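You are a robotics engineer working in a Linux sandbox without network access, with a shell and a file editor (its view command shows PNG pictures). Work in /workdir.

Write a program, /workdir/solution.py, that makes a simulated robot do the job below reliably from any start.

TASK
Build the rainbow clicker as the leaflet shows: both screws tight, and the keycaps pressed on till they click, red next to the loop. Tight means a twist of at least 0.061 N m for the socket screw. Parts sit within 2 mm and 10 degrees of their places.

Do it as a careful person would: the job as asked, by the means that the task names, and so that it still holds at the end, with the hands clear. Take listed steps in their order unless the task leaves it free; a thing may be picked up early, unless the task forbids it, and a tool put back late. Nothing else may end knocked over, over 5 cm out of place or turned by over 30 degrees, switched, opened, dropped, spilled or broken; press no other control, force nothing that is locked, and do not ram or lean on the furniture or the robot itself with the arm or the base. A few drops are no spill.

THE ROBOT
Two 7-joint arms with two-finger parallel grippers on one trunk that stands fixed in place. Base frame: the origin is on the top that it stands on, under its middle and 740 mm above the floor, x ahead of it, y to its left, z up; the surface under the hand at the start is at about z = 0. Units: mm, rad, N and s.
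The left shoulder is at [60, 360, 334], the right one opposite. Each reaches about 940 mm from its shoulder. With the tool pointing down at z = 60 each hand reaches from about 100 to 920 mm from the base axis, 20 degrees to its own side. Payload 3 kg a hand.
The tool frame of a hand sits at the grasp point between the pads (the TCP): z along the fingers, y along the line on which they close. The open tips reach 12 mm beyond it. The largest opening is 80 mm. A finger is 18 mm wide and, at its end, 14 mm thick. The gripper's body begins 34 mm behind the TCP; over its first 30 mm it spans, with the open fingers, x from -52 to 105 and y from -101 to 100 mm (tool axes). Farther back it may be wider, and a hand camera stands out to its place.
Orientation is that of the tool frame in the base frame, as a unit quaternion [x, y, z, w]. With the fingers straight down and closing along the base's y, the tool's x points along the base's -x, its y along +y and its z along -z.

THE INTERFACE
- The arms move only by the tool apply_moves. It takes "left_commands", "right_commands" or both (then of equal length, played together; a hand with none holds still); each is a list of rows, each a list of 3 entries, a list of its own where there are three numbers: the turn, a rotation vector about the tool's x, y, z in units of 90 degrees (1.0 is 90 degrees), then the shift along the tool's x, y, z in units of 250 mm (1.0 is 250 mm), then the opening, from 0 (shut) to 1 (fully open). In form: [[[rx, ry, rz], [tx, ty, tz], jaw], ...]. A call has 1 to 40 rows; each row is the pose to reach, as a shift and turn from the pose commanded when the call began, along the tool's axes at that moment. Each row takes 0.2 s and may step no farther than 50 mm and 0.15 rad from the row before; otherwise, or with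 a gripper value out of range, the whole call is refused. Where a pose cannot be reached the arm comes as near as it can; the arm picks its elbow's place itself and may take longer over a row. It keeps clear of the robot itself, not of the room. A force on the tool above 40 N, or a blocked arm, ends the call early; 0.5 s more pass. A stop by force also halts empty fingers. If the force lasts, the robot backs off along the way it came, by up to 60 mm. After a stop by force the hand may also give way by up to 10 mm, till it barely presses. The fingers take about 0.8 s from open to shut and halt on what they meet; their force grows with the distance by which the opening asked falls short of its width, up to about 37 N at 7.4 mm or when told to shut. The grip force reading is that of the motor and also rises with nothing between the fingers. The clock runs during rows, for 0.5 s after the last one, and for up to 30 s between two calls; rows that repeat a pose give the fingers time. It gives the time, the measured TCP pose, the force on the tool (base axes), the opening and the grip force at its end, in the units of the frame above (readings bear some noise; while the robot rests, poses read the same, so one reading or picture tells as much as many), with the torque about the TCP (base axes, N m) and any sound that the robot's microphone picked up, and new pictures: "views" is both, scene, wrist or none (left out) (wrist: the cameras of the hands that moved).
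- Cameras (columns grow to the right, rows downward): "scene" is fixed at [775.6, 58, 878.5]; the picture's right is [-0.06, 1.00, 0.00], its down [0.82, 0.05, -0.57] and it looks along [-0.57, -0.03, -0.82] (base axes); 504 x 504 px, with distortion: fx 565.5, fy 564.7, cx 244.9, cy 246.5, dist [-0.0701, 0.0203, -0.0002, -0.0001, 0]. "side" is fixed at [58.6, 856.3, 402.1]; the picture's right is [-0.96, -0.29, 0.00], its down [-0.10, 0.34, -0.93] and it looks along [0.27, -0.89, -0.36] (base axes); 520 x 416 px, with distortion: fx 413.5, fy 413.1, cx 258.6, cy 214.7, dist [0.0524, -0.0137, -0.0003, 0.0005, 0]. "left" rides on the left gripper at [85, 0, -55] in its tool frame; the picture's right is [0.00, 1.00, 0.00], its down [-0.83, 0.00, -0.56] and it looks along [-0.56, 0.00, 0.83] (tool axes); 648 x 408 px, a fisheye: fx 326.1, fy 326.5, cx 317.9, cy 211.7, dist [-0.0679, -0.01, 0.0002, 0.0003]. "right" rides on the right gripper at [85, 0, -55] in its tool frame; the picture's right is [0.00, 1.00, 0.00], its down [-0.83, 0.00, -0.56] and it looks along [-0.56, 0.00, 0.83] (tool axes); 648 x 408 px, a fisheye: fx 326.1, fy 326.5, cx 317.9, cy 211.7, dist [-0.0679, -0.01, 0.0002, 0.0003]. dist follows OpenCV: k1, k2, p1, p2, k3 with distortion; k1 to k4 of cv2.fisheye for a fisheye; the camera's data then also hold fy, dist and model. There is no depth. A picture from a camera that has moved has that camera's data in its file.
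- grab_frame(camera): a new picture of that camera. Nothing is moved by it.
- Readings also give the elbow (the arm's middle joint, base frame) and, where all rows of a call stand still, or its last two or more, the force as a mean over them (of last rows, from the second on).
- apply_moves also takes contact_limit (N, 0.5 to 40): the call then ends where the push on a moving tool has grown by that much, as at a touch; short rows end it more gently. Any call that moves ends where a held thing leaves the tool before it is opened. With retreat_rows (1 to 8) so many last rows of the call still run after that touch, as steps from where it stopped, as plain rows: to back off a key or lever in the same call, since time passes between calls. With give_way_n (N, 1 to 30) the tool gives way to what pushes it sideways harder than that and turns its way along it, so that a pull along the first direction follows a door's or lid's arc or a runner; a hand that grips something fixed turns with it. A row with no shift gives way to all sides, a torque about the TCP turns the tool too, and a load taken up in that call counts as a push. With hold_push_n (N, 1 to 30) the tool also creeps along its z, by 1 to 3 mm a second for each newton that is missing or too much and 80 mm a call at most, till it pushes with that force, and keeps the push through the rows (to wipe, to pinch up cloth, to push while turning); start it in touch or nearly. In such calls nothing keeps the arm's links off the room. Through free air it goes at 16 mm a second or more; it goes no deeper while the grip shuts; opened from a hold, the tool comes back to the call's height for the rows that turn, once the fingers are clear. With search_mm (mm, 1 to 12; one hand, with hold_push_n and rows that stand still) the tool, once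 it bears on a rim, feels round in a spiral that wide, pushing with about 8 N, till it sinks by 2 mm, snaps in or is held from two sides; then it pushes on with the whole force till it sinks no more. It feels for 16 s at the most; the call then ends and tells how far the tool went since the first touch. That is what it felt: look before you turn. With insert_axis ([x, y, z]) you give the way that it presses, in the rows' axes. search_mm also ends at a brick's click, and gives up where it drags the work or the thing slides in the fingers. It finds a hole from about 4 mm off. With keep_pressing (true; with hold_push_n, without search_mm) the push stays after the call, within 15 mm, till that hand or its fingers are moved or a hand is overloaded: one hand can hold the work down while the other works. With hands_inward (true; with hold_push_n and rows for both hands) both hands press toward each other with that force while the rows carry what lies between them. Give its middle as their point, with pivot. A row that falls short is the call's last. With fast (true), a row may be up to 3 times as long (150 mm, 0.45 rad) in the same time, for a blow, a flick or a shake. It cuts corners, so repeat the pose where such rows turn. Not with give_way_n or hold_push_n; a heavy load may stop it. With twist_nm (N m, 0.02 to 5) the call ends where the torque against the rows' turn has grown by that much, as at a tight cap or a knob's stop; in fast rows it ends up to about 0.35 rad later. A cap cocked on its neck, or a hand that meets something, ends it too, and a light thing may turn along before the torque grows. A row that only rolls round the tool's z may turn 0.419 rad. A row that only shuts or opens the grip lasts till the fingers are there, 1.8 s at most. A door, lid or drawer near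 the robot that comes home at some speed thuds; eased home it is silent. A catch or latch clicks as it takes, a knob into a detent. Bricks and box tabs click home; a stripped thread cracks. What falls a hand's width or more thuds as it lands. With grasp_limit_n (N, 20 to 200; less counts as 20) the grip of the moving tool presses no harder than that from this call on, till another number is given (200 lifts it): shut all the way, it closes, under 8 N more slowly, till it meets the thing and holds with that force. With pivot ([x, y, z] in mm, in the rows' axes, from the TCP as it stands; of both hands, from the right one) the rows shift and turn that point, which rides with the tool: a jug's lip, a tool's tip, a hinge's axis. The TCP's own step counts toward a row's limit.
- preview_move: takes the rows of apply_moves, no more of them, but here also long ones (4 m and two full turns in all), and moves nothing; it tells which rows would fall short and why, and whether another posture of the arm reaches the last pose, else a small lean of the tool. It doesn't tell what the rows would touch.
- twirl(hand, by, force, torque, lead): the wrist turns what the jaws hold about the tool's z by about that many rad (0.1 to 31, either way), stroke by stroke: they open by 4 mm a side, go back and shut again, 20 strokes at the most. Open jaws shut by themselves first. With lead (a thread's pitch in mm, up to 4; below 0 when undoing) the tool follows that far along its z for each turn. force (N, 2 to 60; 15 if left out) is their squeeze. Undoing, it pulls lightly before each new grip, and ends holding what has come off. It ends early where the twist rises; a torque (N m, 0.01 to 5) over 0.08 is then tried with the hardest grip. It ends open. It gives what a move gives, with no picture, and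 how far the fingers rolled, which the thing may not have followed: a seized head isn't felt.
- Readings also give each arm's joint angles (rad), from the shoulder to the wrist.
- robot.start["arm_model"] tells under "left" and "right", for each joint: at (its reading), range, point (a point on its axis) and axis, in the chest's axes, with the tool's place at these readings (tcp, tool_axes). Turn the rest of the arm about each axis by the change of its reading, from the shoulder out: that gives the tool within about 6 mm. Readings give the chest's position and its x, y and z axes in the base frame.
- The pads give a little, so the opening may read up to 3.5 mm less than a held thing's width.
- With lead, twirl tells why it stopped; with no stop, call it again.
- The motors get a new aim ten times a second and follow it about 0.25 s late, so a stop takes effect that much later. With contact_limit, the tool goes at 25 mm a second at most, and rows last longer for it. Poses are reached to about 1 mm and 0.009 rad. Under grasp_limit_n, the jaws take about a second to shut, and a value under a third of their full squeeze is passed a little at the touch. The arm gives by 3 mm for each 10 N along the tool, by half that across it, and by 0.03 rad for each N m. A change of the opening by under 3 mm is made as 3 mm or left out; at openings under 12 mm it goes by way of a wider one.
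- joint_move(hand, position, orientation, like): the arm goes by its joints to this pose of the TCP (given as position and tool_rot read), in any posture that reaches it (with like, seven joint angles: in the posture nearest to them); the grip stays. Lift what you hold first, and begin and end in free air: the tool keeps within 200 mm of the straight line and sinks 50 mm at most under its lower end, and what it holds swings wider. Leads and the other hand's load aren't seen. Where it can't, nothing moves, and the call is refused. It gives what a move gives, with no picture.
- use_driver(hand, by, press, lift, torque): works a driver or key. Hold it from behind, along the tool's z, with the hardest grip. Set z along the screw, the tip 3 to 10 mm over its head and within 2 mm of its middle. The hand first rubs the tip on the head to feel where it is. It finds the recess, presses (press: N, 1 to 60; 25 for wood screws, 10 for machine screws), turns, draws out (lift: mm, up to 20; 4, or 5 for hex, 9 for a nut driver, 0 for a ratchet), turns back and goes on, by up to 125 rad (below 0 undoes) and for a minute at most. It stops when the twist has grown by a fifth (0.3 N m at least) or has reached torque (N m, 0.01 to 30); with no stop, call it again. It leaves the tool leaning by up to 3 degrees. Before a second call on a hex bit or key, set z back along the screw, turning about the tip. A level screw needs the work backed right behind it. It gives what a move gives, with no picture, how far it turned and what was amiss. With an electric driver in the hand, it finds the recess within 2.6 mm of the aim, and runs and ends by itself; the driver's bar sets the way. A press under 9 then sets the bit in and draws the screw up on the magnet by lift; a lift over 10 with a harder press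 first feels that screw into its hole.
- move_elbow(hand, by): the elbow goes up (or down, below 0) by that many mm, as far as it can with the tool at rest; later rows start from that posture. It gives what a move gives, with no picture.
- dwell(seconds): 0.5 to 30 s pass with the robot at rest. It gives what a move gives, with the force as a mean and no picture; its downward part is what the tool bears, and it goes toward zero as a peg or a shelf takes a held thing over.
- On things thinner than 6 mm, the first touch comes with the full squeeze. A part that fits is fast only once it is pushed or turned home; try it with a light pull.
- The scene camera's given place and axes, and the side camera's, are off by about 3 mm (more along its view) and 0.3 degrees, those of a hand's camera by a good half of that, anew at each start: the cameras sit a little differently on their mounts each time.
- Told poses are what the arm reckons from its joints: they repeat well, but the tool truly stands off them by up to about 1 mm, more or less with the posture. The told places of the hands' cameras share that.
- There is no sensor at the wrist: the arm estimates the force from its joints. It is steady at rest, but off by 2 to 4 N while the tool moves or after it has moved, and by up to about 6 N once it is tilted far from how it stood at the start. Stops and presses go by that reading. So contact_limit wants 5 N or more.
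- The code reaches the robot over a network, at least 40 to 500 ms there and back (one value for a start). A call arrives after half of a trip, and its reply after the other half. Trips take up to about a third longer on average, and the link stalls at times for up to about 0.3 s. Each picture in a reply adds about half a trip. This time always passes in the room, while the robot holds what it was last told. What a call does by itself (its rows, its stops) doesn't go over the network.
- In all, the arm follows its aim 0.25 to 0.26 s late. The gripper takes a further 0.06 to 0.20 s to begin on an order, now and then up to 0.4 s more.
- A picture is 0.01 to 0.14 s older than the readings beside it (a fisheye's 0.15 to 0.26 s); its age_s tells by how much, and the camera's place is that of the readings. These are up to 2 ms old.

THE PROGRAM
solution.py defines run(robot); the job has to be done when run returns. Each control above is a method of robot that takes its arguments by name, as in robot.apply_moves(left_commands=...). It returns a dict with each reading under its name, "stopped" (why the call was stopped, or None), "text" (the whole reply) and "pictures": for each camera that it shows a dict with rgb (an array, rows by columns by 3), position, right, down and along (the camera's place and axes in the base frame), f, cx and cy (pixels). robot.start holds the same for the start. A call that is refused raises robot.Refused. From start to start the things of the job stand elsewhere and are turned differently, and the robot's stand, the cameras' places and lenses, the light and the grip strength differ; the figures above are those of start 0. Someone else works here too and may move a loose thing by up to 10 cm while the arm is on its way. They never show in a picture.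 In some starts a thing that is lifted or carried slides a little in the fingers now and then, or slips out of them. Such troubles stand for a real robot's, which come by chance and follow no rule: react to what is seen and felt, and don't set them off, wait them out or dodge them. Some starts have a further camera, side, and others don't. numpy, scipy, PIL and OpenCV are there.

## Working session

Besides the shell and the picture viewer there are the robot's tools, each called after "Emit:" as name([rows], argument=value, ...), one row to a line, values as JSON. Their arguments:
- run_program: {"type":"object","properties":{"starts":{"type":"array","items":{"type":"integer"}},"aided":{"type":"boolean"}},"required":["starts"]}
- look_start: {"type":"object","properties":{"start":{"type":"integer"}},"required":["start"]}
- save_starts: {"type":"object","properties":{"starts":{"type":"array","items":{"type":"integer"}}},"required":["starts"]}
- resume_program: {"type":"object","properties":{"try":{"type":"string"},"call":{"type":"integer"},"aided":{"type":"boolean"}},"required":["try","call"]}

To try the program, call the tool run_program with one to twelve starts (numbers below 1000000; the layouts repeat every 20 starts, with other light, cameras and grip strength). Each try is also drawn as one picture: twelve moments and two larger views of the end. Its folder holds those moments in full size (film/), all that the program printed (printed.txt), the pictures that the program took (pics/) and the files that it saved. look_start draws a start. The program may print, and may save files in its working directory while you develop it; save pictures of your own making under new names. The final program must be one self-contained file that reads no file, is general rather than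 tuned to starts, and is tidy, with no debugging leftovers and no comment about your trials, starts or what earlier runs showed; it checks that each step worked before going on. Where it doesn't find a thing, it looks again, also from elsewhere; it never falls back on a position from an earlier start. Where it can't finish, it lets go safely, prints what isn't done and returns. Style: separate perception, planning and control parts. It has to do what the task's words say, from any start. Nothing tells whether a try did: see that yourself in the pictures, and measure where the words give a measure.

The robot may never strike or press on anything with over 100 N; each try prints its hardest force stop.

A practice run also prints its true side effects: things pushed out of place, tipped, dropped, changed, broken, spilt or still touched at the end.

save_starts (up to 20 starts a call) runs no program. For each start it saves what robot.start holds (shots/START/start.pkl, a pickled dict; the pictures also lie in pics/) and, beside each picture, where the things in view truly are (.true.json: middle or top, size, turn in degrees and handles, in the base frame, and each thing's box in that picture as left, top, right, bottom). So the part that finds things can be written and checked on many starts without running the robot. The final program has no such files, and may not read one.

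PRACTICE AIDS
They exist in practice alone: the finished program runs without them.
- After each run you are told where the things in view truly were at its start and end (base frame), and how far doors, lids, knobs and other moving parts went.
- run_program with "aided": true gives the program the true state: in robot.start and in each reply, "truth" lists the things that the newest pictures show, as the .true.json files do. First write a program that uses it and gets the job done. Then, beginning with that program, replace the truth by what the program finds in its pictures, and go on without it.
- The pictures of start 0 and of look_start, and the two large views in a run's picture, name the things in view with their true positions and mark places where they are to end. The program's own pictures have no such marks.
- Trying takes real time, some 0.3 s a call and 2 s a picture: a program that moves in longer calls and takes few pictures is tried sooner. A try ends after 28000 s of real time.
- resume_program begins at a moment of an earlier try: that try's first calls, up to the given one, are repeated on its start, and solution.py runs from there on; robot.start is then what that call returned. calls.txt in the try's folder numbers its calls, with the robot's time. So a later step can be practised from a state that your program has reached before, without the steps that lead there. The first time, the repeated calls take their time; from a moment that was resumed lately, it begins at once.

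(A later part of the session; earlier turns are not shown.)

Emit:
run_program(starts=[300,301,305,307,309,310,311,312,314,318,319,333])

```text
start 300: the program ran to its end; ended at 1770 s after 1106 calls; force stops 0; side effects: none; picture: runs/063_start300/film.png
truly, at the start (base frame, mm): key switch middle [167.0, 190.0, 5.0], turned 40.0 degrees; key switch middle [200.0, 234.0, 15.0], turned 102.0 degrees; key switch middle [284.0, 280.0, 15.0], turned -49.0 degrees; key switch middle [480.0, 0.0, 7.0], turned -30.0 degrees; key switch middle [438.0, 57.0, 15.0], turned -90.0 degrees; key switch middle [205.0, 395.0, 7.0], turned 9.0 degrees; top plate middle [362.0, 36.0, 18.0], turned -85.0 degrees; keycap middle [354.0, -165.0, 12.0], turned -75.0 degrees; keycap middle [164.0, -239.0, 4.0], turned 135.0 degrees; keycap middle [382.0, -122.0, 12.0], turned 134.0 degrees; keycap middle [310.0, -105.0, 12.0], turned 29.0 degrees; keycap middle [358.0, -210.0, 12.0], turned -68.0 degrees; keycap middle [224.0, -198.0, 10.0], turned -34.0 degrees; socket screw middle [378.0, 210.0, 9.0], turned -95.0 degrees; socket screw middle [403.0, 140.0, 9.0], turned -94.0 degrees; hex screwdriver middle [427.0, -194.0, 58.0], turned -85.0 degrees
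truly, at the end (base frame, mm): key switch middle [276.0, -10.0, 26.0], turned 95.0 degrees; key switch middle [271.0, 41.0, 26.0], turned 95.0 degrees; key switch middle [269.0, 67.0, 26.0], turned 5.0 degrees; key switch middle [274.0, 15.0, 26.0], turned -175.0 degrees; key switch middle [267.0, 93.0, 26.0], turned -175.0 degrees; key switch middle [278.0, -36.0, 26.0], turned -85.0 degrees; top plate middle [272.0, 28.0, 26.0], turned -85.0 degrees; keycap middle [267.0, 93.0, 39.0], turned -85.0 degrees; keycap middle [269.0, 67.0, 39.0], turned -175.0 degrees; keycap middle [271.0, 41.0, 39.0], turned 95.0 degrees; keycap middle [274.0, 15.0, 39.0], turned 4.0 degrees; keycap middle [276.0, -10.0, 39.0], turned 5.0 degrees; keycap middle [278.0, -36.0, 39.0], turned -85.0 degrees; socket screw middle [265.0, 122.0, 25.0], turned -49.0 degrees; socket screw middle [281.0, -65.0, 25.0], turned -174.0 degrees; yellow t-shirt middle [422.0, 480.0, 31.0], its own corners (two of the hem, then the upper outer ends) [[434.0, 415.0, -1.0], [425.0, 463.0, -1.0], [518.0, 522.0, -1.0], [354.0, 420.0, -1.0]], the middle of its top edge [428.0, 559.0, -1.0], 19% lying open
The clicker is built.

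start 301: the program ran to its end; ended at 1861 s after 1188 calls; force stops 0; side effects: none; picture: runs/063_start301/film.png
truly, at the start (base frame, mm): key switch middle [174.0, 74.0, 2.0], turned -131.0 degrees; key switch middle [125.0, 240.0, 2.0], turned -46.0 degrees; key switch middle [285.0, 281.0, -1.0], turned -85.0 degrees; key switch middle [405.0, -86.0, 10.0], turned -108.0 degrees; key switch middle [312.0, 118.0, 10.0], turned -81.0 degrees; key switch middle [240.0, 215.0, 10.0], turned 101.0 degrees; top plate middle [338.0, -17.0, 13.0], turned -93.0 degrees; keycap middle [302.0, -215.0, 7.0], turned -83.0 degrees; keycap middle [155.0, -286.0, -1.0], turned 3.0 degrees; keycap middle [305.0, -170.0, 7.0], turned -90.0 degrees; keycap middle [76.0, -53.0, -1.0], turned -117.0 degrees; keycap middle [300.0, -260.0, 7.0], turned -76.0 degrees; keycap middle [257.0, -236.0, 7.0], turned 173.0 degrees; socket screw middle [402.0, 126.0, 4.0], turned -102.0 degrees; socket screw middle [380.0, 95.0, 4.0], turned -68.0 degrees; clicker leaflet middle [581.0, 72.0, 125.0], turned -98.0 degrees
truly, at the end (base frame, mm): key switch middle [248.0, -26.0, 21.0], turned -93.0 degrees; key switch middle [246.0, -77.0, 21.0], turned -3.0 degrees; key switch middle [247.0, -51.0, 21.0], turned -3.0 degrees; key switch middle [252.0, 52.0, 21.0], turned 177.0 degrees; key switch middle [251.0, 26.0, 21.0], turned -93.0 degrees; key switch middle [250.0, 1.0, 21.0], turned 177.0 degrees; top plate middle [249.0, -13.0, 21.0], turned -93.0 degrees; keycap middle [252.0, 52.0, 34.0], turned -94.0 degrees; keycap middle [251.0, 26.0, 34.0], turned -93.0 degrees; keycap middle [250.0, 1.0, 34.0], turned 177.0 degrees; keycap middle [248.0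, -26.0, 34.0], turned -93.0 degrees; keycap middle [247.0, -51.0, 34.0], turned 176.0 degrees; keycap middle [246.0, -77.0, 34.0], turned 86.0 degrees; socket screw middle [244.0, -106.0, 21.0], turned -102.0 degrees; socket screw middle [254.0, 82.0, 21.0], turned -77.0 degrees; folded yellow t-shirt middle [431.0, -464.0, 32.0], turned -92.0 degrees
The clicker is built.

start 305: the program ran to its end; ended at 1692 s after 1117 calls; force stops 0; side effects: none; picture: runs/063_start305/film.png
truly, at the start (base frame, mm): key switch middle [278.0, 343.0, 4.0], turned 19.0 degrees; key switch middle [302.0, 404.0, 6.0], turned 63.0 degrees; key switch middle [101.0, 191.0, 6.0], turned -158.0 degrees; key switch middle [498.0, 228.0, 3.0], turned 136.0 degrees; key switch middle [417.0, 96.0, 14.0], turned 159.0 degrees; key switch middle [175.0, 202.0, 6.0], turned -62.0 degrees; top plate middle [362.0, 41.0, 17.0], turned -97.0 degrees; keycap middle [314.0, -155.0, 11.0], turned -87.0 degrees; keycap middle [226.0, -238.0, 3.0], turned -97.0 degrees; keycap middle [319.0, -110.0, 11.0], turned -94.0 degrees; keycap middle [283.0, -94.0, 11.0], turned 165.0 degrees; keycap middle [298.0, -243.0, 3.0], turned 131.0 degrees; keycap middle [174.0, -195.0, 8.0], turned -119.0 degrees; socket screw middle [401.0, 226.0, 8.0], turned -27.0 degrees; socket screw middle [418.0, 168.0, 8.0], turned -129.0 degrees; yellow t-shirt middle [511.0, 463.0, 30.0], its own corners (two of the hem, then the upper outer ends) [[510.0, 398.0, -2.0], [511.0, 446.0, -2.0], [614.0, 486.0, -2.0], [432.0, 418.0, -2.0]], the middle of its top edge [533.0, 540.0, -2.0], 19% lying open
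truly, at the end (base frame, mm): key switch middle [272.0, 38.0, 25.0], turned -97.0 degrees; key switch middle [268.0, 12.0, 25.0], turned -7.0 degrees; key switch middle [278.0, 89.0, 25.0], turned -7.0 degrees; key switch middle [265.0, -14.0, 25.0], turned 173.0 degrees; key switch middle [281.0, 115.0, 25.0], turned 83.0 degrees; key switch middle [274.0, 63.0, 25.0], turned -97.0 degrees; top plate middle [273.0, 51.0, 25.0], turned -97.0 degrees; keycap middle [281.0, 115.0, 38.0], turned -97.0 degrees; keycap middle [278.0, 89.0, 38.0], turned -97.0 degrees; keycap middle [274.0, 63.0, 38.0], turned -97.0 degrees; keycap middle [272.0, 38.0, 38.0], turned 82.0 degrees; keycap middle [268.0, 12.0, 38.0], turned 173.0 degrees; keycap middle [265.0, -14.0, 38.0], turned -97.0 degrees; socket screw middle [284.0, 144.0, 25.0], turned -86.0 degrees; socket screw middle [262.0, -43.0, 25.0], turned -174.0 degrees; folded yellow t-shirt middle [426.0, -411.0, 36.0], turned -95.0 degrees
The clicker is built.

start 307: the program ran to its end; ended at 2103 s after 1305 calls; force stops 0; side effects: none; picture: runs/063_start307/film.png
truly, at the start (base frame, mm): key switch middle [241.0, 243.0, 8.0], turned -72.0 degrees; key switch middle [288.0, 385.0, 0.0], turned 133.0 degrees; key switch middle [179.0, 222.0, -4.0], turned -111.0 degrees; key switch middle [461.0, 65.0, -4.0], turned -15.0 degrees; key switch middle [455.0, 25.0, -4.0], turned 46.0 degrees; key switch middle [248.0, 374.0, 0.0], turned -175.0 degrees; top plate middle [339.0, 28.0, 10.0], turned -94.0 degrees; keycap middle [290.0, -170.0, 5.0], turned -85.0 degrees; keycap middle [239.0, -241.0, 2.0], turned -9.0 degrees; keycap middle [303.0, -125.0, 5.0], turned -91.0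 degrees; keycap middle [180.0, -144.0, 5.0], turned 52.0 degrees; keycap middle [284.0, -245.0, 2.0], turned -49.0 degrees; keycap middle [244.0, -166.0, 5.0], turned -105.0 degrees; socket screw middle [415.0, 251.0, 1.0], turned -149.0 degrees; socket screw middle [349.0, 209.0, 1.0], turned -92.0 degrees; hex screwdriver middle [366.0, -210.0, 51.0], turned -94.0 degrees
truly, at the end (base frame, mm): key switch middle [256.0, 98.0, 19.0], turned -5.0 degrees; key switch middle [252.0, 46.0, 19.0], turned 175.0 degrees; key switch middle [254.0, 71.0, 19.0], turned -4.0 degrees; key switch middle [246.0, -32.0, 19.0], turned -4.0 degrees; key switch middle [250.0, 20.0, 19.0], turned -5.0 degrees; key switch middle [248.0, -6.0, 19.0], turned -94.0 degrees; top plate middle [251.0, 33.0, 18.0], turned -94.0 degrees; keycap middle [256.0, 98.0, 31.0], turned 175.0 degrees; keycap middle [254.0, 71.0, 31.0], turned -95.0 degrees; keycap middle [252.0, 46.0, 31.0], turned 175.0 degrees; keycap middle [250.0, 20.0, 31.0], turned -5.0 degrees; keycap middle [248.0, -6.0, 31.0], turned 176.0 degrees; keycap middle [246.0, -32.0, 31.0], turned 176.0 degrees; socket screw middle [244.0, -61.0, 18.0], turned 144.0 degrees; socket screw middle [258.0, 126.0, 18.0], turned -95.0 degrees; folded yellow t-shirt middle [421.0, -422.0, 29.0], turned -93.0 degrees
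The clicker is built.

start 309: the program ran to its end; ended at 1928 s after 1001 calls; force stops 0; side effects: none; picture: runs/063_start309/film.png
truly, at the start (base frame, mm): key switch middle [210.0, 134.0, 13.0], turned 1.0 degrees; key switch middle [148.0, 272.0, 5.0], turned -83.0 degrees; key switch middle [253.0, 196.0, 13.0], turned -45.0 degrees; key switch middle [454.0, 217.0, 5.0], turned 3.0 degrees; key switch middle [417.0, 48.0, 13.0], turned 102.0 degrees; key switch middle [219.0, 187.0, 13.0], turned 101.0 degrees; top plate middle [343.0, 21.0, 16.0], turned -91.0 degrees; keycap middle [316.0, -179.0, 10.0], turned -81.0 degrees; keycap middle [237.0, -267.0, 2.0], turned -54.0 degrees; keycap middle [316.0, -134.0, 10.0], turned -88.0 degrees; keycap middle [229.0, -137.0, 10.0], turned 156.0 degrees; keycap middle [306.0, -242.0, 10.0], turned -141.0 degrees; keycap middle [172.0, -152.0, 2.0], turned -25.0 degrees; socket screw middle [360.0, 211.0, 7.0], turned 105.0 degrees; socket screw middle [420.0, 171.0, 7.0], turned 136.0 degrees; hex screwdriver middle [385.0, -214.0, 56.0], turned -91.0 degrees
truly, at the end (base frame, mm): key switch middle [254.0, 9.0, 24.0], turned 89.0 degrees; key switch middle [253.0, -43.0, 24.0], turned 179.0 degrees; key switch middle [255.0, 87.0, 24.0], turned -1.0 degrees; key switch middle [254.0, 35.0, 24.0], turned 90.0 degrees; key switch middle [254.0, 61.0, 24.0], turned -1.0 degrees; key switch middle [254.0, -17.0, 24.0], turned 179.0 degrees; top plate middle [254.0, 22.0, 24.0], turned -91.0 degrees; keycap middle [255.0, 87.0, 37.0], turned -90.0 degrees; keycap middle [254.0, 61.0, 37.0], turned 179.0 degrees; keycap middle [254.0, 35.0, 37.0], turned -90.0 degrees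; keycap middle [254.0, 9.0, 37.0], turned 90.0 degrees; keycap middle [254.0, -17.0, 37.0], turned 180.0 degrees; keycap middle [253.0, -43.0, 37.0], turned -91.0 degrees; socket screw middle [255.0, 116.0, 24.0], turned -112.0 degrees; socket screw middle [253.0, -72.0, 24.0], turned -60.0 degrees; yellow t-shirt middle [448.0, 457.0, 29.0], its own corners (two of the hem, then the upper outer ends) [[453.0, 391.0, -3.0], [449.0, 440.0, -3.0], [548.0, 489.0, -3.0], [374.0, 404.0, -3.0]], the middle of its top edge [462.0, 535.0, -2.0], 19% lying open
The clicker is built.

start 310: the program ran to its end; ended at 2924 s after 1798 calls; force stops 0; side effects: none; picture: runs/063_start310/film.png
truly, at the start (base frame, mm): key switch middle [166.0, 164.0, 9.0], turned 50.0 degrees; key switch middle [169.0, 309.0, 6.0], turned -73.0 degrees; key switch middle [196.0, 362.0, 6.0], turned -121.0 degrees; key switch middle [438.0, 31.0, 6.0], turned 154.0 degrees; key switch middle [433.0, 114.0, 6.0], turned 127.0 degrees; key switch middle [149.0, 259.0, 3.0], turned -135.0 degrees; top plate middle [336.0, 38.0, 17.0], turned -86.0 degrees; keycap middle [324.0, -164.0, 11.0], turned -76.0 degrees; keycap middle [248.0, -230.0, 11.0], turned -76.0 degrees; keycap middle [321.0, -119.0, 11.0], turned -83.0 degrees; keycap middle [222.0, -152.0, 11.0], turned -74.0 degrees; keycap middle [336.0, -238.0, 10.0], turned -160.0 degrees; keycap middle [132.0, -121.0, 3.0], turned -162.0 degrees; socket screw middle [327.0, 257.0, 8.0], turned 167.0 degrees; socket screw middle [423.0, 177.0, 4.0], turned 10.0 degrees; hex screwdriver middle [397.0, -194.0, 57.0], turned -86.0 degrees
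truly, at the end (base frame, mm): key switch middle [241.0, 97.0, 25.0], turned -176.0 degrees; key switch middle [246.0, 19.0, 25.0], turned -176.0 degrees; key switch middle [242.0, 71.0, 25.0], turned -86.0 degrees; key switch middle [247.0, -7.0, 25.0], turned 4.0 degrees; key switch middle [244.0, 45.0, 25.0], turned -86.0 degrees; key switch middle [249.0, -33.0, 25.0], turned -176.0 degrees; top plate middle [244.0, 32.0, 25.0], turned -86.0 degrees; keycap middle [241.0, 97.0, 38.0], turned -86.0 degrees; keycap middle [242.0, 71.0, 38.0], turned -86.0 degrees; keycap middle [244.0, 45.0, 38.0], turned -177.0 degrees; keycap middle [246.0, 19.0, 38.0], turned -86.0 degrees; keycap middle [247.0, -7.0, 38.0], turned 94.0 degrees; keycap middle [249.0, -33.0, 38.0], turned -175.0 degrees; socket screw middle [239.0, 126.0, 25.0], turned -111.0 degrees; socket screw middle [251.0, -62.0, 25.0], turned -31.0 degrees; yellow t-shirt middle [405.0, 480.0, 30.0], its own corners (two of the hem, then the upper outer ends) [[415.0, 416.0, -2.0], [408.0, 463.0, -2.0], [502.0, 521.0, -2.0], [336.0, 422.0, -2.0]], the middle of its top edge [412.0, 560.0, -1.0], 19% lying open
The clicker is built.

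start 311: the program ran to its end; ended at 1544 s after 947 calls; force stops 0; side effects: none; picture: runs/063_start311/film.png
truly, at the start (base frame, mm): key switch middle [203.0, 77.0, 16.0], turned -90.0 degrees; key switch middle [200.0, 130.0, 16.0], turned -153.0 degrees; key switch middle [210.0, 253.0, 16.0], turned 37.0 degrees; key switch middle [465.0, 33.0, 8.0], turned -27.0 degrees; key switch middle [390.0, 64.0, 16.0], turned 36.0 degrees; key switch middle [269.0, 286.0, 8.0], turned -149.0 degrees; top plate middle [352.0, 6.0, 18.0], turned -84.0 degrees; keycap middle [348.0, -196.0, 13.0], turned -74.0 degrees; keycap middle [233.0, -293.0, 9.0], turned -158.0 degrees; keycap middle [363.0, -139.0, 13.0], turned -36.0 degrees; keycap middle [197.0, -128.0, 5.0], turned -4.0 degrees; keycap middle [375.0, -273.0, 9.0], turned 98.0 degrees; keycap middle [307.0, -259.0, 13.0], turned 157.0 degrees; socket screw middle [396.0, 234.0, 10.0], turned -107.0 degrees; socket screw middle [447.0, 163.0, 2.0], turned -66.0 degrees; hex screwdriver middle [421.0, -223.0, 59.0], turned -84.0 degrees
truly, at the end (base frame, mm): key switch middle [260.0, 34.0, 27.0], turned -84.0 degrees; key switch middle [263.0, 8.0, 27.0], turned -84.0 degrees; key switch middle [269.0, -44.0, 27.0], turned 6.0 degrees; key switch middle [271.0, -70.0, 27.0], turned -84.0 degrees; key switch middle [257.0, 60.0, 27.0], turned -84.0 degrees; key switch middle [266.0, -18.0, 27.0], turned -84.0 degrees; top plate middle [264.0, -5.0, 27.0], turned -84.0 degrees; keycap middle [257.0, 60.0, 39.0], turned 6.0 degrees; keycap middle [260.0, 34.0, 39.0], turned 96.0 degrees; keycap middle [263.0, 8.0, 39.0], turned -84.0 degrees; keycap middle [266.0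, -18.0, 39.0], turned -84.0 degrees; keycap middle [269.0, -44.0, 39.0], turned 6.0 degrees; keycap middle [271.0, -70.0, 39.0], turned 95.0 degrees; socket screw middle [254.0, 89.0, 26.0], turned -125.0 degrees; socket screw middle [275.0, -98.0, 26.0], turned -85.0 degrees; yellow t-shirt middle [404.0, 451.0, 32.0], its own corners (two of the hem, then the upper outer ends) [[418.0, 386.0, 0.0], [408.0, 434.0, 0.0], [500.0, 495.0, -1.0], [338.0, 389.0, -1.0]], the middle of its top edge [409.0, 530.0, 0.0], 19% lying open
The clicker is built.

start 312: the program ran to its end; ended at 1563 s after 1055 calls; force stops 0; side effects: none; picture: runs/063_start312/film.png
truly, at the start (base frame, mm): key switch middle [240.0, 358.0, 10.0], turned -2.0 degrees; key switch middle [182.0, 366.0, 10.0], turned -105.0 degrees; key switch middle [150.0, 413.0, 10.0], turned 152.0 degrees; key switch middle [405.0, 286.0, 2.0], turned 9.0 degrees; key switch middle [318.0, 16.0, 10.0], turned 34.0 degrees; key switch middle [254.0, 458.0, 2.0], turned -143.0 degrees; top plate middle [300.0, 151.0, 13.0], turned -88.0 degrees; keycap middle [282.0, -50.0, 7.0], turned -78.0 degrees; keycap middle [212.0, -110.0, 7.0], turned 163.0 degrees; keycap middle [280.0, -5.0, 7.0], turned -85.0 degrees; keycap middle [157.0, -30.0, 7.0], turned -6.0 degrees; keycap middle [292.0, -104.0, 7.0], turned -22.0 degrees; keycap middle [141.0, -113.0, -1.0], turned 33.0 degrees; socket screw middle [405.0, 337.0, -4.0], turned 148.0 degrees; socket screw middle [353.0, 243.0, 4.0], turned -41.0 degrees; yellow t-shirt middle [386.0, 591.0, 26.0], its own corners (two of the hem, then the upper outer ends) [[394.0, 526.0, -6.0], [388.0, 574.0, -6.0], [484.0, 628.0,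 -6.0], [314.0, 534.0, -6.0]], the middle of its top edge [396.0, 670.0, -6.0], 19% lying open
truly, at the end (base frame, mm): key switch middle [249.0, 134.0, 21.0], turned -2.0 degrees; key switch middle [250.0, 160.0, 21.0], turned 178.0 degrees; key switch middle [248.0, 108.0, 21.0], turned -2.0 degrees; key switch middle [252.0, 212.0, 21.0], turned 88.0 degrees; key switch middle [251.0, 186.0, 21.0], turned -2.0 degrees; key switch middle [247.0, 82.0, 21.0], turned -92.0 degrees; top plate middle [249.0, 147.0, 21.0], turned -92.0 degrees; keycap middle [252.0, 212.0, 34.0], turned 178.0 degrees; keycap middle [251.0, 186.0, 34.0], turned 87.0 degrees; keycap middle [250.0, 160.0, 34.0], turned -2.0 degrees; keycap middle [249.0, 134.0, 34.0], turned -93.0 degrees; keycap middle [248.0, 108.0, 34.0], turned 178.0 degrees; keycap middle [247.0, 82.0, 34.0], turned 88.0 degrees; socket screw middle [253.0, 240.0, 20.0], turned -63.0 degrees; socket screw middle [246.0, 53.0, 20.0], turned -77.0 degrees; yellow t-shirt middle [386.0, 591.0, 26.0], its own corners (two of the hem, then the upper outer ends) [[394.0, 526.0, -6.0], [388.0, 574.0, -6.0], [484.0, 628.0, -6.0], [314.0, 534.0, -6.0]], the middle of its top edge [396.0, 670.0, -6.0], 19% lying open
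The clicker is built.

start 314: the program ran to its end; ended at 1912 s after 972 calls; force stops 0; side effects: none; picture: runs/063_start314/film.png
truly, at the start (base frame, mm): key switch middle [123.0, 144.0, 10.0], turned -127.0 degrees; key switch middle [181.0, 210.0, 18.0], turned 112.0 degrees; key switch middle [173.0, 260.0, 18.0], turned -117.0 degrees; key switch middle [382.0, 139.0, 18.0], turned 177.0 degrees; key switch middle [428.0, 191.0, 10.0], turned 170.0 degrees; key switch middle [160.0, 159.0, 10.0], turned -3.0 degrees; top plate middle [329.0, 32.0, 20.0], turned -87.0 degrees; keycap middle [314.0, -169.0, 15.0], turned -77.0 degrees; keycap middle [258.0, -245.0, 14.0], turned -32.0 degrees; keycap middle [312.0, -124.0, 15.0], turned -84.0 degrees; keycap middle [175.0, -124.0, 11.0], turned -161.0 degrees; keycap middle [316.0, -214.0, 15.0], turned -70.0 degrees; keycap middle [259.0, -172.0, 15.0], turned -98.0 degrees; socket screw middle [329.0, 206.0, 11.0], turned -61.0 degrees; socket screw middle [433.0, 130.0, 3.0], turned -178.0 degrees; clicker leaflet middle [576.0, -25.0, 133.0], turned -87.0 degrees
truly, at the end (base frame, mm): key switch middle [237.0, 67.0, 29.0], turned -88.0 degrees; key switch middle [240.0, -11.0, 29.0], turned 92.0 degrees; key switch middle [241.0, -38.0, 29.0], turned 92.0 degrees; key switch middle [238.0, 41.0, 29.0], turned 92.0 degrees; key switch middle [240.0, 14.0, 29.0], turned 92.0 degrees; key switch middle [236.0, 93.0, 29.0], turned -88.0 degrees; top plate middle [239.0, 28.0, 28.0], turned -88.0 degrees; keycap middle [236.0, 93.0, 41.0], turned -88.0 degrees; keycap middle [237.0, 67.0, 41.0], turned -88.0 degrees; keycap middle [238.0, 41.0, 41.0], turned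 2.0 degrees; keycap middle [240.0, 14.0, 41.0], turned -88.0 degrees; keycap middle [240.0, -11.0, 41.0], turned -178.0 degrees; keycap middle [241.0, -38.0, 41.0], turned -178.0 degrees; socket screw middle [243.0, -66.0, 28.0], turned -62.0 degrees; yellow t-shirt middle [406.0, 473.0, 33.0], its own corners (two of the hem, then the upper outer ends) [[416.0, 408.0, 1.0], [409.0, 456.0, 1.0], [504.0, 512.0, 1.0], [336.0, 415.0, 1.0]], the middle of its top edge [415.0, 552.0, 2.0], 19% lying open; folded yellow t-shirt middle [467.0, -404.0, 39.0], turned -86.0 degrees
The clicker is built.

start 318: the program ran to its end; ended at 1707 s after 970 calls; force stops 0; side effects: none; picture: runs/063_start318/film.png
truly, at the start (base frame, mm): key switch middle [245.0, 196.0, 4.0], turned -68.0 degrees; key switch middle [-5.0, 74.0, 4.0], turned -16.0 degrees; key switch middle [124.0, 54.0, 12.0], turned -67.0 degrees; key switch middle [342.0, 13.0, 12.0], turned 62.0 degrees; key switch middle [371.0, -189.0, 12.0], turned 135.0 degrees; key switch middle [91.0, 219.0, 4.0], turned 56.0 degrees; top plate middle [290.0, -109.0, 14.0], turned -83.0 degrees; keycap middle [288.0, -310.0, 9.0], turned -73.0 degrees; keycap middle [180.0, -358.0, 9.0], turned -57.0 degrees; keycap middle [283.0, -266.0, 9.0], turned -80.0 degrees; keycap middle [153.0, -288.0, 6.0], turned -83.0 degrees; keycap middle [293.0, -355.0, 9.0], turned -66.0 degrees; keycap middle [234.0, -317.0, 9.0], turned -94.0 degrees; socket screw middle [350.0, 95.0, 5.0], turned -59.0 degrees; socket screw middle [276.0, 47.0, 5.0], turned -163.0 degrees; clicker leaflet middle [522.0, -121.0, 127.0], turned -87.0 degrees
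truly, at the end (base frame, mm): key switch middle [218.0, -77.0, 23.0], turned 7.0 degrees; key switch middle [231.0, -180.0, 23.0], turned -173.0 degrees; key switch middle [221.0, -103.0, 23.0], turned 7.0 degrees; key switch middle [215.0, -51.0, 23.0], turned 7.0 degrees; key switch middle [225.0, -129.0, 23.0], turned -173.0 degrees; key switch middle [228.0, -155.0, 23.0], turned 7.0 degrees; top plate middle [223.0, -115.0, 23.0], turned -83.0 degrees; keycap middle [311.0, -307.0, 9.0], turned -73.0 degrees; keycap middle [204.0, -355.0, 9.0], turned -56.0 degrees; keycap middle [306.0, -262.0, 9.0], turned -80.0 degrees; keycap middle [157.0, -288.0, 1.0], turned -79.0 degrees; keycap middle [317.0, -352.0, 9.0], turned -66.0 degrees; keycap middle [257.0, -314.0, 9.0], turned -94.0 degrees; socket screw middle [244.0, -202.0, 29.0], turned -67.0 degrees; socket screw middle [212.0, -23.0, 27.0], turned 3.0 degrees; folded yellow t-shirt middle [456.0, -534.0, 33.0], turned -82.0 degrees
Gave up: the screw does not stand in its hole. Not done: screw 2, tightening screw 1, tightening screw 2, putting the screwdriver back, the red keycap, the orange keycap, the yellow keycap, the green keycap, the blue keycap, the purple keycap, checking that the screwdriver still stands.

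start 319: the program ran to its end; ended at 700 s after 392 calls; force stops 0; side effects: none; picture: runs/063_start319/film.png
truly, at the start (base frame, mm): key switch middle [167.0, 113.0, 2.0], turned -107.0 degrees; key switch middle [284.0, 184.0, 10.0], turned -11.0 degrees; key switch middle [232.0, 304.0, 2.0], turned -139.0 degrees; key switch middle [431.0, -46.0, 2.0], turned 166.0 degrees; key switch middle [375.0, -10.0, 10.0], turned -19.0 degrees; key switch middle [173.0, 203.0, 2.0], turned -6.0 degrees; top plate middle [326.0, 12.0, 12.0], turned -95.0 degrees; keycap middle [307.0, -186.0, 7.0], turned -119.0 degrees; keycap middle [214.0, -269.0, -1.0], turned 127.0 degrees; keycap middle [289.0, -141.0, 7.0], turned -92.0 degrees; keycap middle [157.0, -119.0, 4.0], turned 138.0 degrees; keycap middle [285.0, -262.0, 4.0], turned 0.0 degrees; keycap middle [230.0, -181.0, 7.0], turned -106.0 degrees; socket screw middle [439.0, 230.0, 0.0], turned 24.0 degrees; socket screw middle [432.0, 72.0, -4.0], turned 150.0 degrees; hex screwdriver middle [352.0, -226.0, 53.0], turned -95.0 degrees
truly, at the end (base frame, mm): key switch middle [240.0, 58.0, 21.0], turned 175.0 degrees; key switch middle [235.0, 6.0, 21.0], turned -95.0 degrees; key switch middle [238.0, 32.0, 21.0], turned 175.0 degrees; key switch middle [231.0, -46.0, 21.0], turned 85.0 degrees; key switch middle [242.0, 83.0, 21.0], turned -95.0 degrees; key switch middle [233.0, -20.0, 21.0], turned -95.0 degrees; top plate middle [281.0, 15.0, 3.0], turned -95.0 degrees; keycap middle [307.0, -186.0, 7.0], turned -119.0 degrees; keycap middle [214.0, -269.0, -1.0], turned 127.0 degrees; keycap middle [289.0, -141.0, 7.0], turned -92.0 degrees; keycap middle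 [157.0, -119.0, 4.0], turned 138.0 degrees; keycap middle [285.0, -262.0, 4.0], turned -4.0 degrees; keycap middle [230.0, -181.0, 7.0], turned -106.0 degrees; socket screw middle [437.0, 229.0, 0.0], turned 23.0 degrees; socket screw middle [433.0, 73.0, -5.0], turned 96.0 degrees; folded yellow t-shirt middle [406.0, -438.0, 31.0], turned -93.0 degrees
Gave up: found no way to take the top plate. Not done: the top plate, screw 1, screw 2, tightening screw 1, tightening screw 2, putting the screwdriver back, the red keycap, the orange keycap, the yellow keycap, the green keycap, the blue keycap, the purple keycap, checking that the screwdriver still stands.

start 333: the program ran to its end; ended at 1823 s after 1219 calls; force stops 0; side effects: none; picture: runs/063_start333/film.png
truly, at the start (base frame, mm): key switch middle [254.0, 100.0, 4.0], turned -123.0 degrees; key switch middle [283.0, 136.0, 4.0], turned 168.0 degrees; key switch middle [68.0, -97.0, 4.0], turned 9.0 degrees; key switch middle [389.0, -191.0, 12.0], turned -88.0 degrees; key switch middle [422.0, -253.0, 12.0], turned -126.0 degrees; key switch middle [104.0, 112.0, 4.0], turned 23.0 degrees; top plate middle [333.0, -187.0, 14.0], turned -89.0 degrees; keycap middle [310.0, -387.0, 9.0], turned -79.0 degrees; keycap middle [177.0, -413.0, 6.0], turned -103.0 degrees; keycap middle [310.0, -342.0, 9.0], turned -86.0 degrees; keycap middle [221.0, -332.0, 9.0], turned -23.0 degrees; keycap middle [311.0, -432.0, 9.0], turned -72.0 degrees; keycap middle [270.0, -387.0, 9.0], turned 110.0 degrees; socket screw middle [450.0, -6.0, -2.0], turned -40.0 degrees; socket screw middle [410.0, -94.0, 6.0], turned -110.0 degrees; hex screwdriver middle [381.0, -421.0, 55.0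], turned -89.0 degrees
truly, at the end (base frame, mm): key switch middle [286.0, -149.0, 23.0], turned 179.0 degrees; key switch middle [284.0, -226.0, 23.0], turned 179.0 degrees; key switch middle [285.0, -200.0, 23.0], turned -1.0 degrees; key switch middle [287.0, -123.0, 23.0], turned -1.0 degrees; key switch middle [285.0, -175.0, 23.0], turned 179.0 degrees; key switch middle [127.0, -283.0, 1.0], turned 28.0 degrees; top plate middle [374.0, -189.0, 14.0], turned -91.0 degrees; keycap middle [345.0, -389.0, 9.0], turned -82.0 degrees; keycap middle [183.0, -414.0, 1.0], turned -108.0 degrees; keycap middle [346.0, -344.0, 9.0], turned -88.0 degrees; keycap middle [258.0, -331.0, 9.0], turned -25.0 degrees; keycap middle [343.0, -434.0, 9.0], turned -75.0 degrees; keycap middle [305.0, -388.0, 9.0], turned 108.0 degrees; socket screw middle [392.0, 42.0, 6.0], turned 68.0 degrees; socket screw middle [453.0, -99.0, 6.0], turned -111.0 degrees; hex screwdriver middle [417.0, -424.0, 55.0], turned -91.0 degrees
Gave up: cannot find the switch. Not done: switch 6, the top plate, screw 1, screw 2, tightening screw 1, tightening screw 2, putting the screwdriver back, the red keycap, the orange keycap, the yellow keycap, the green keycap, the blue keycap, the purple keycap, checking that the screwdriver still stands.
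```

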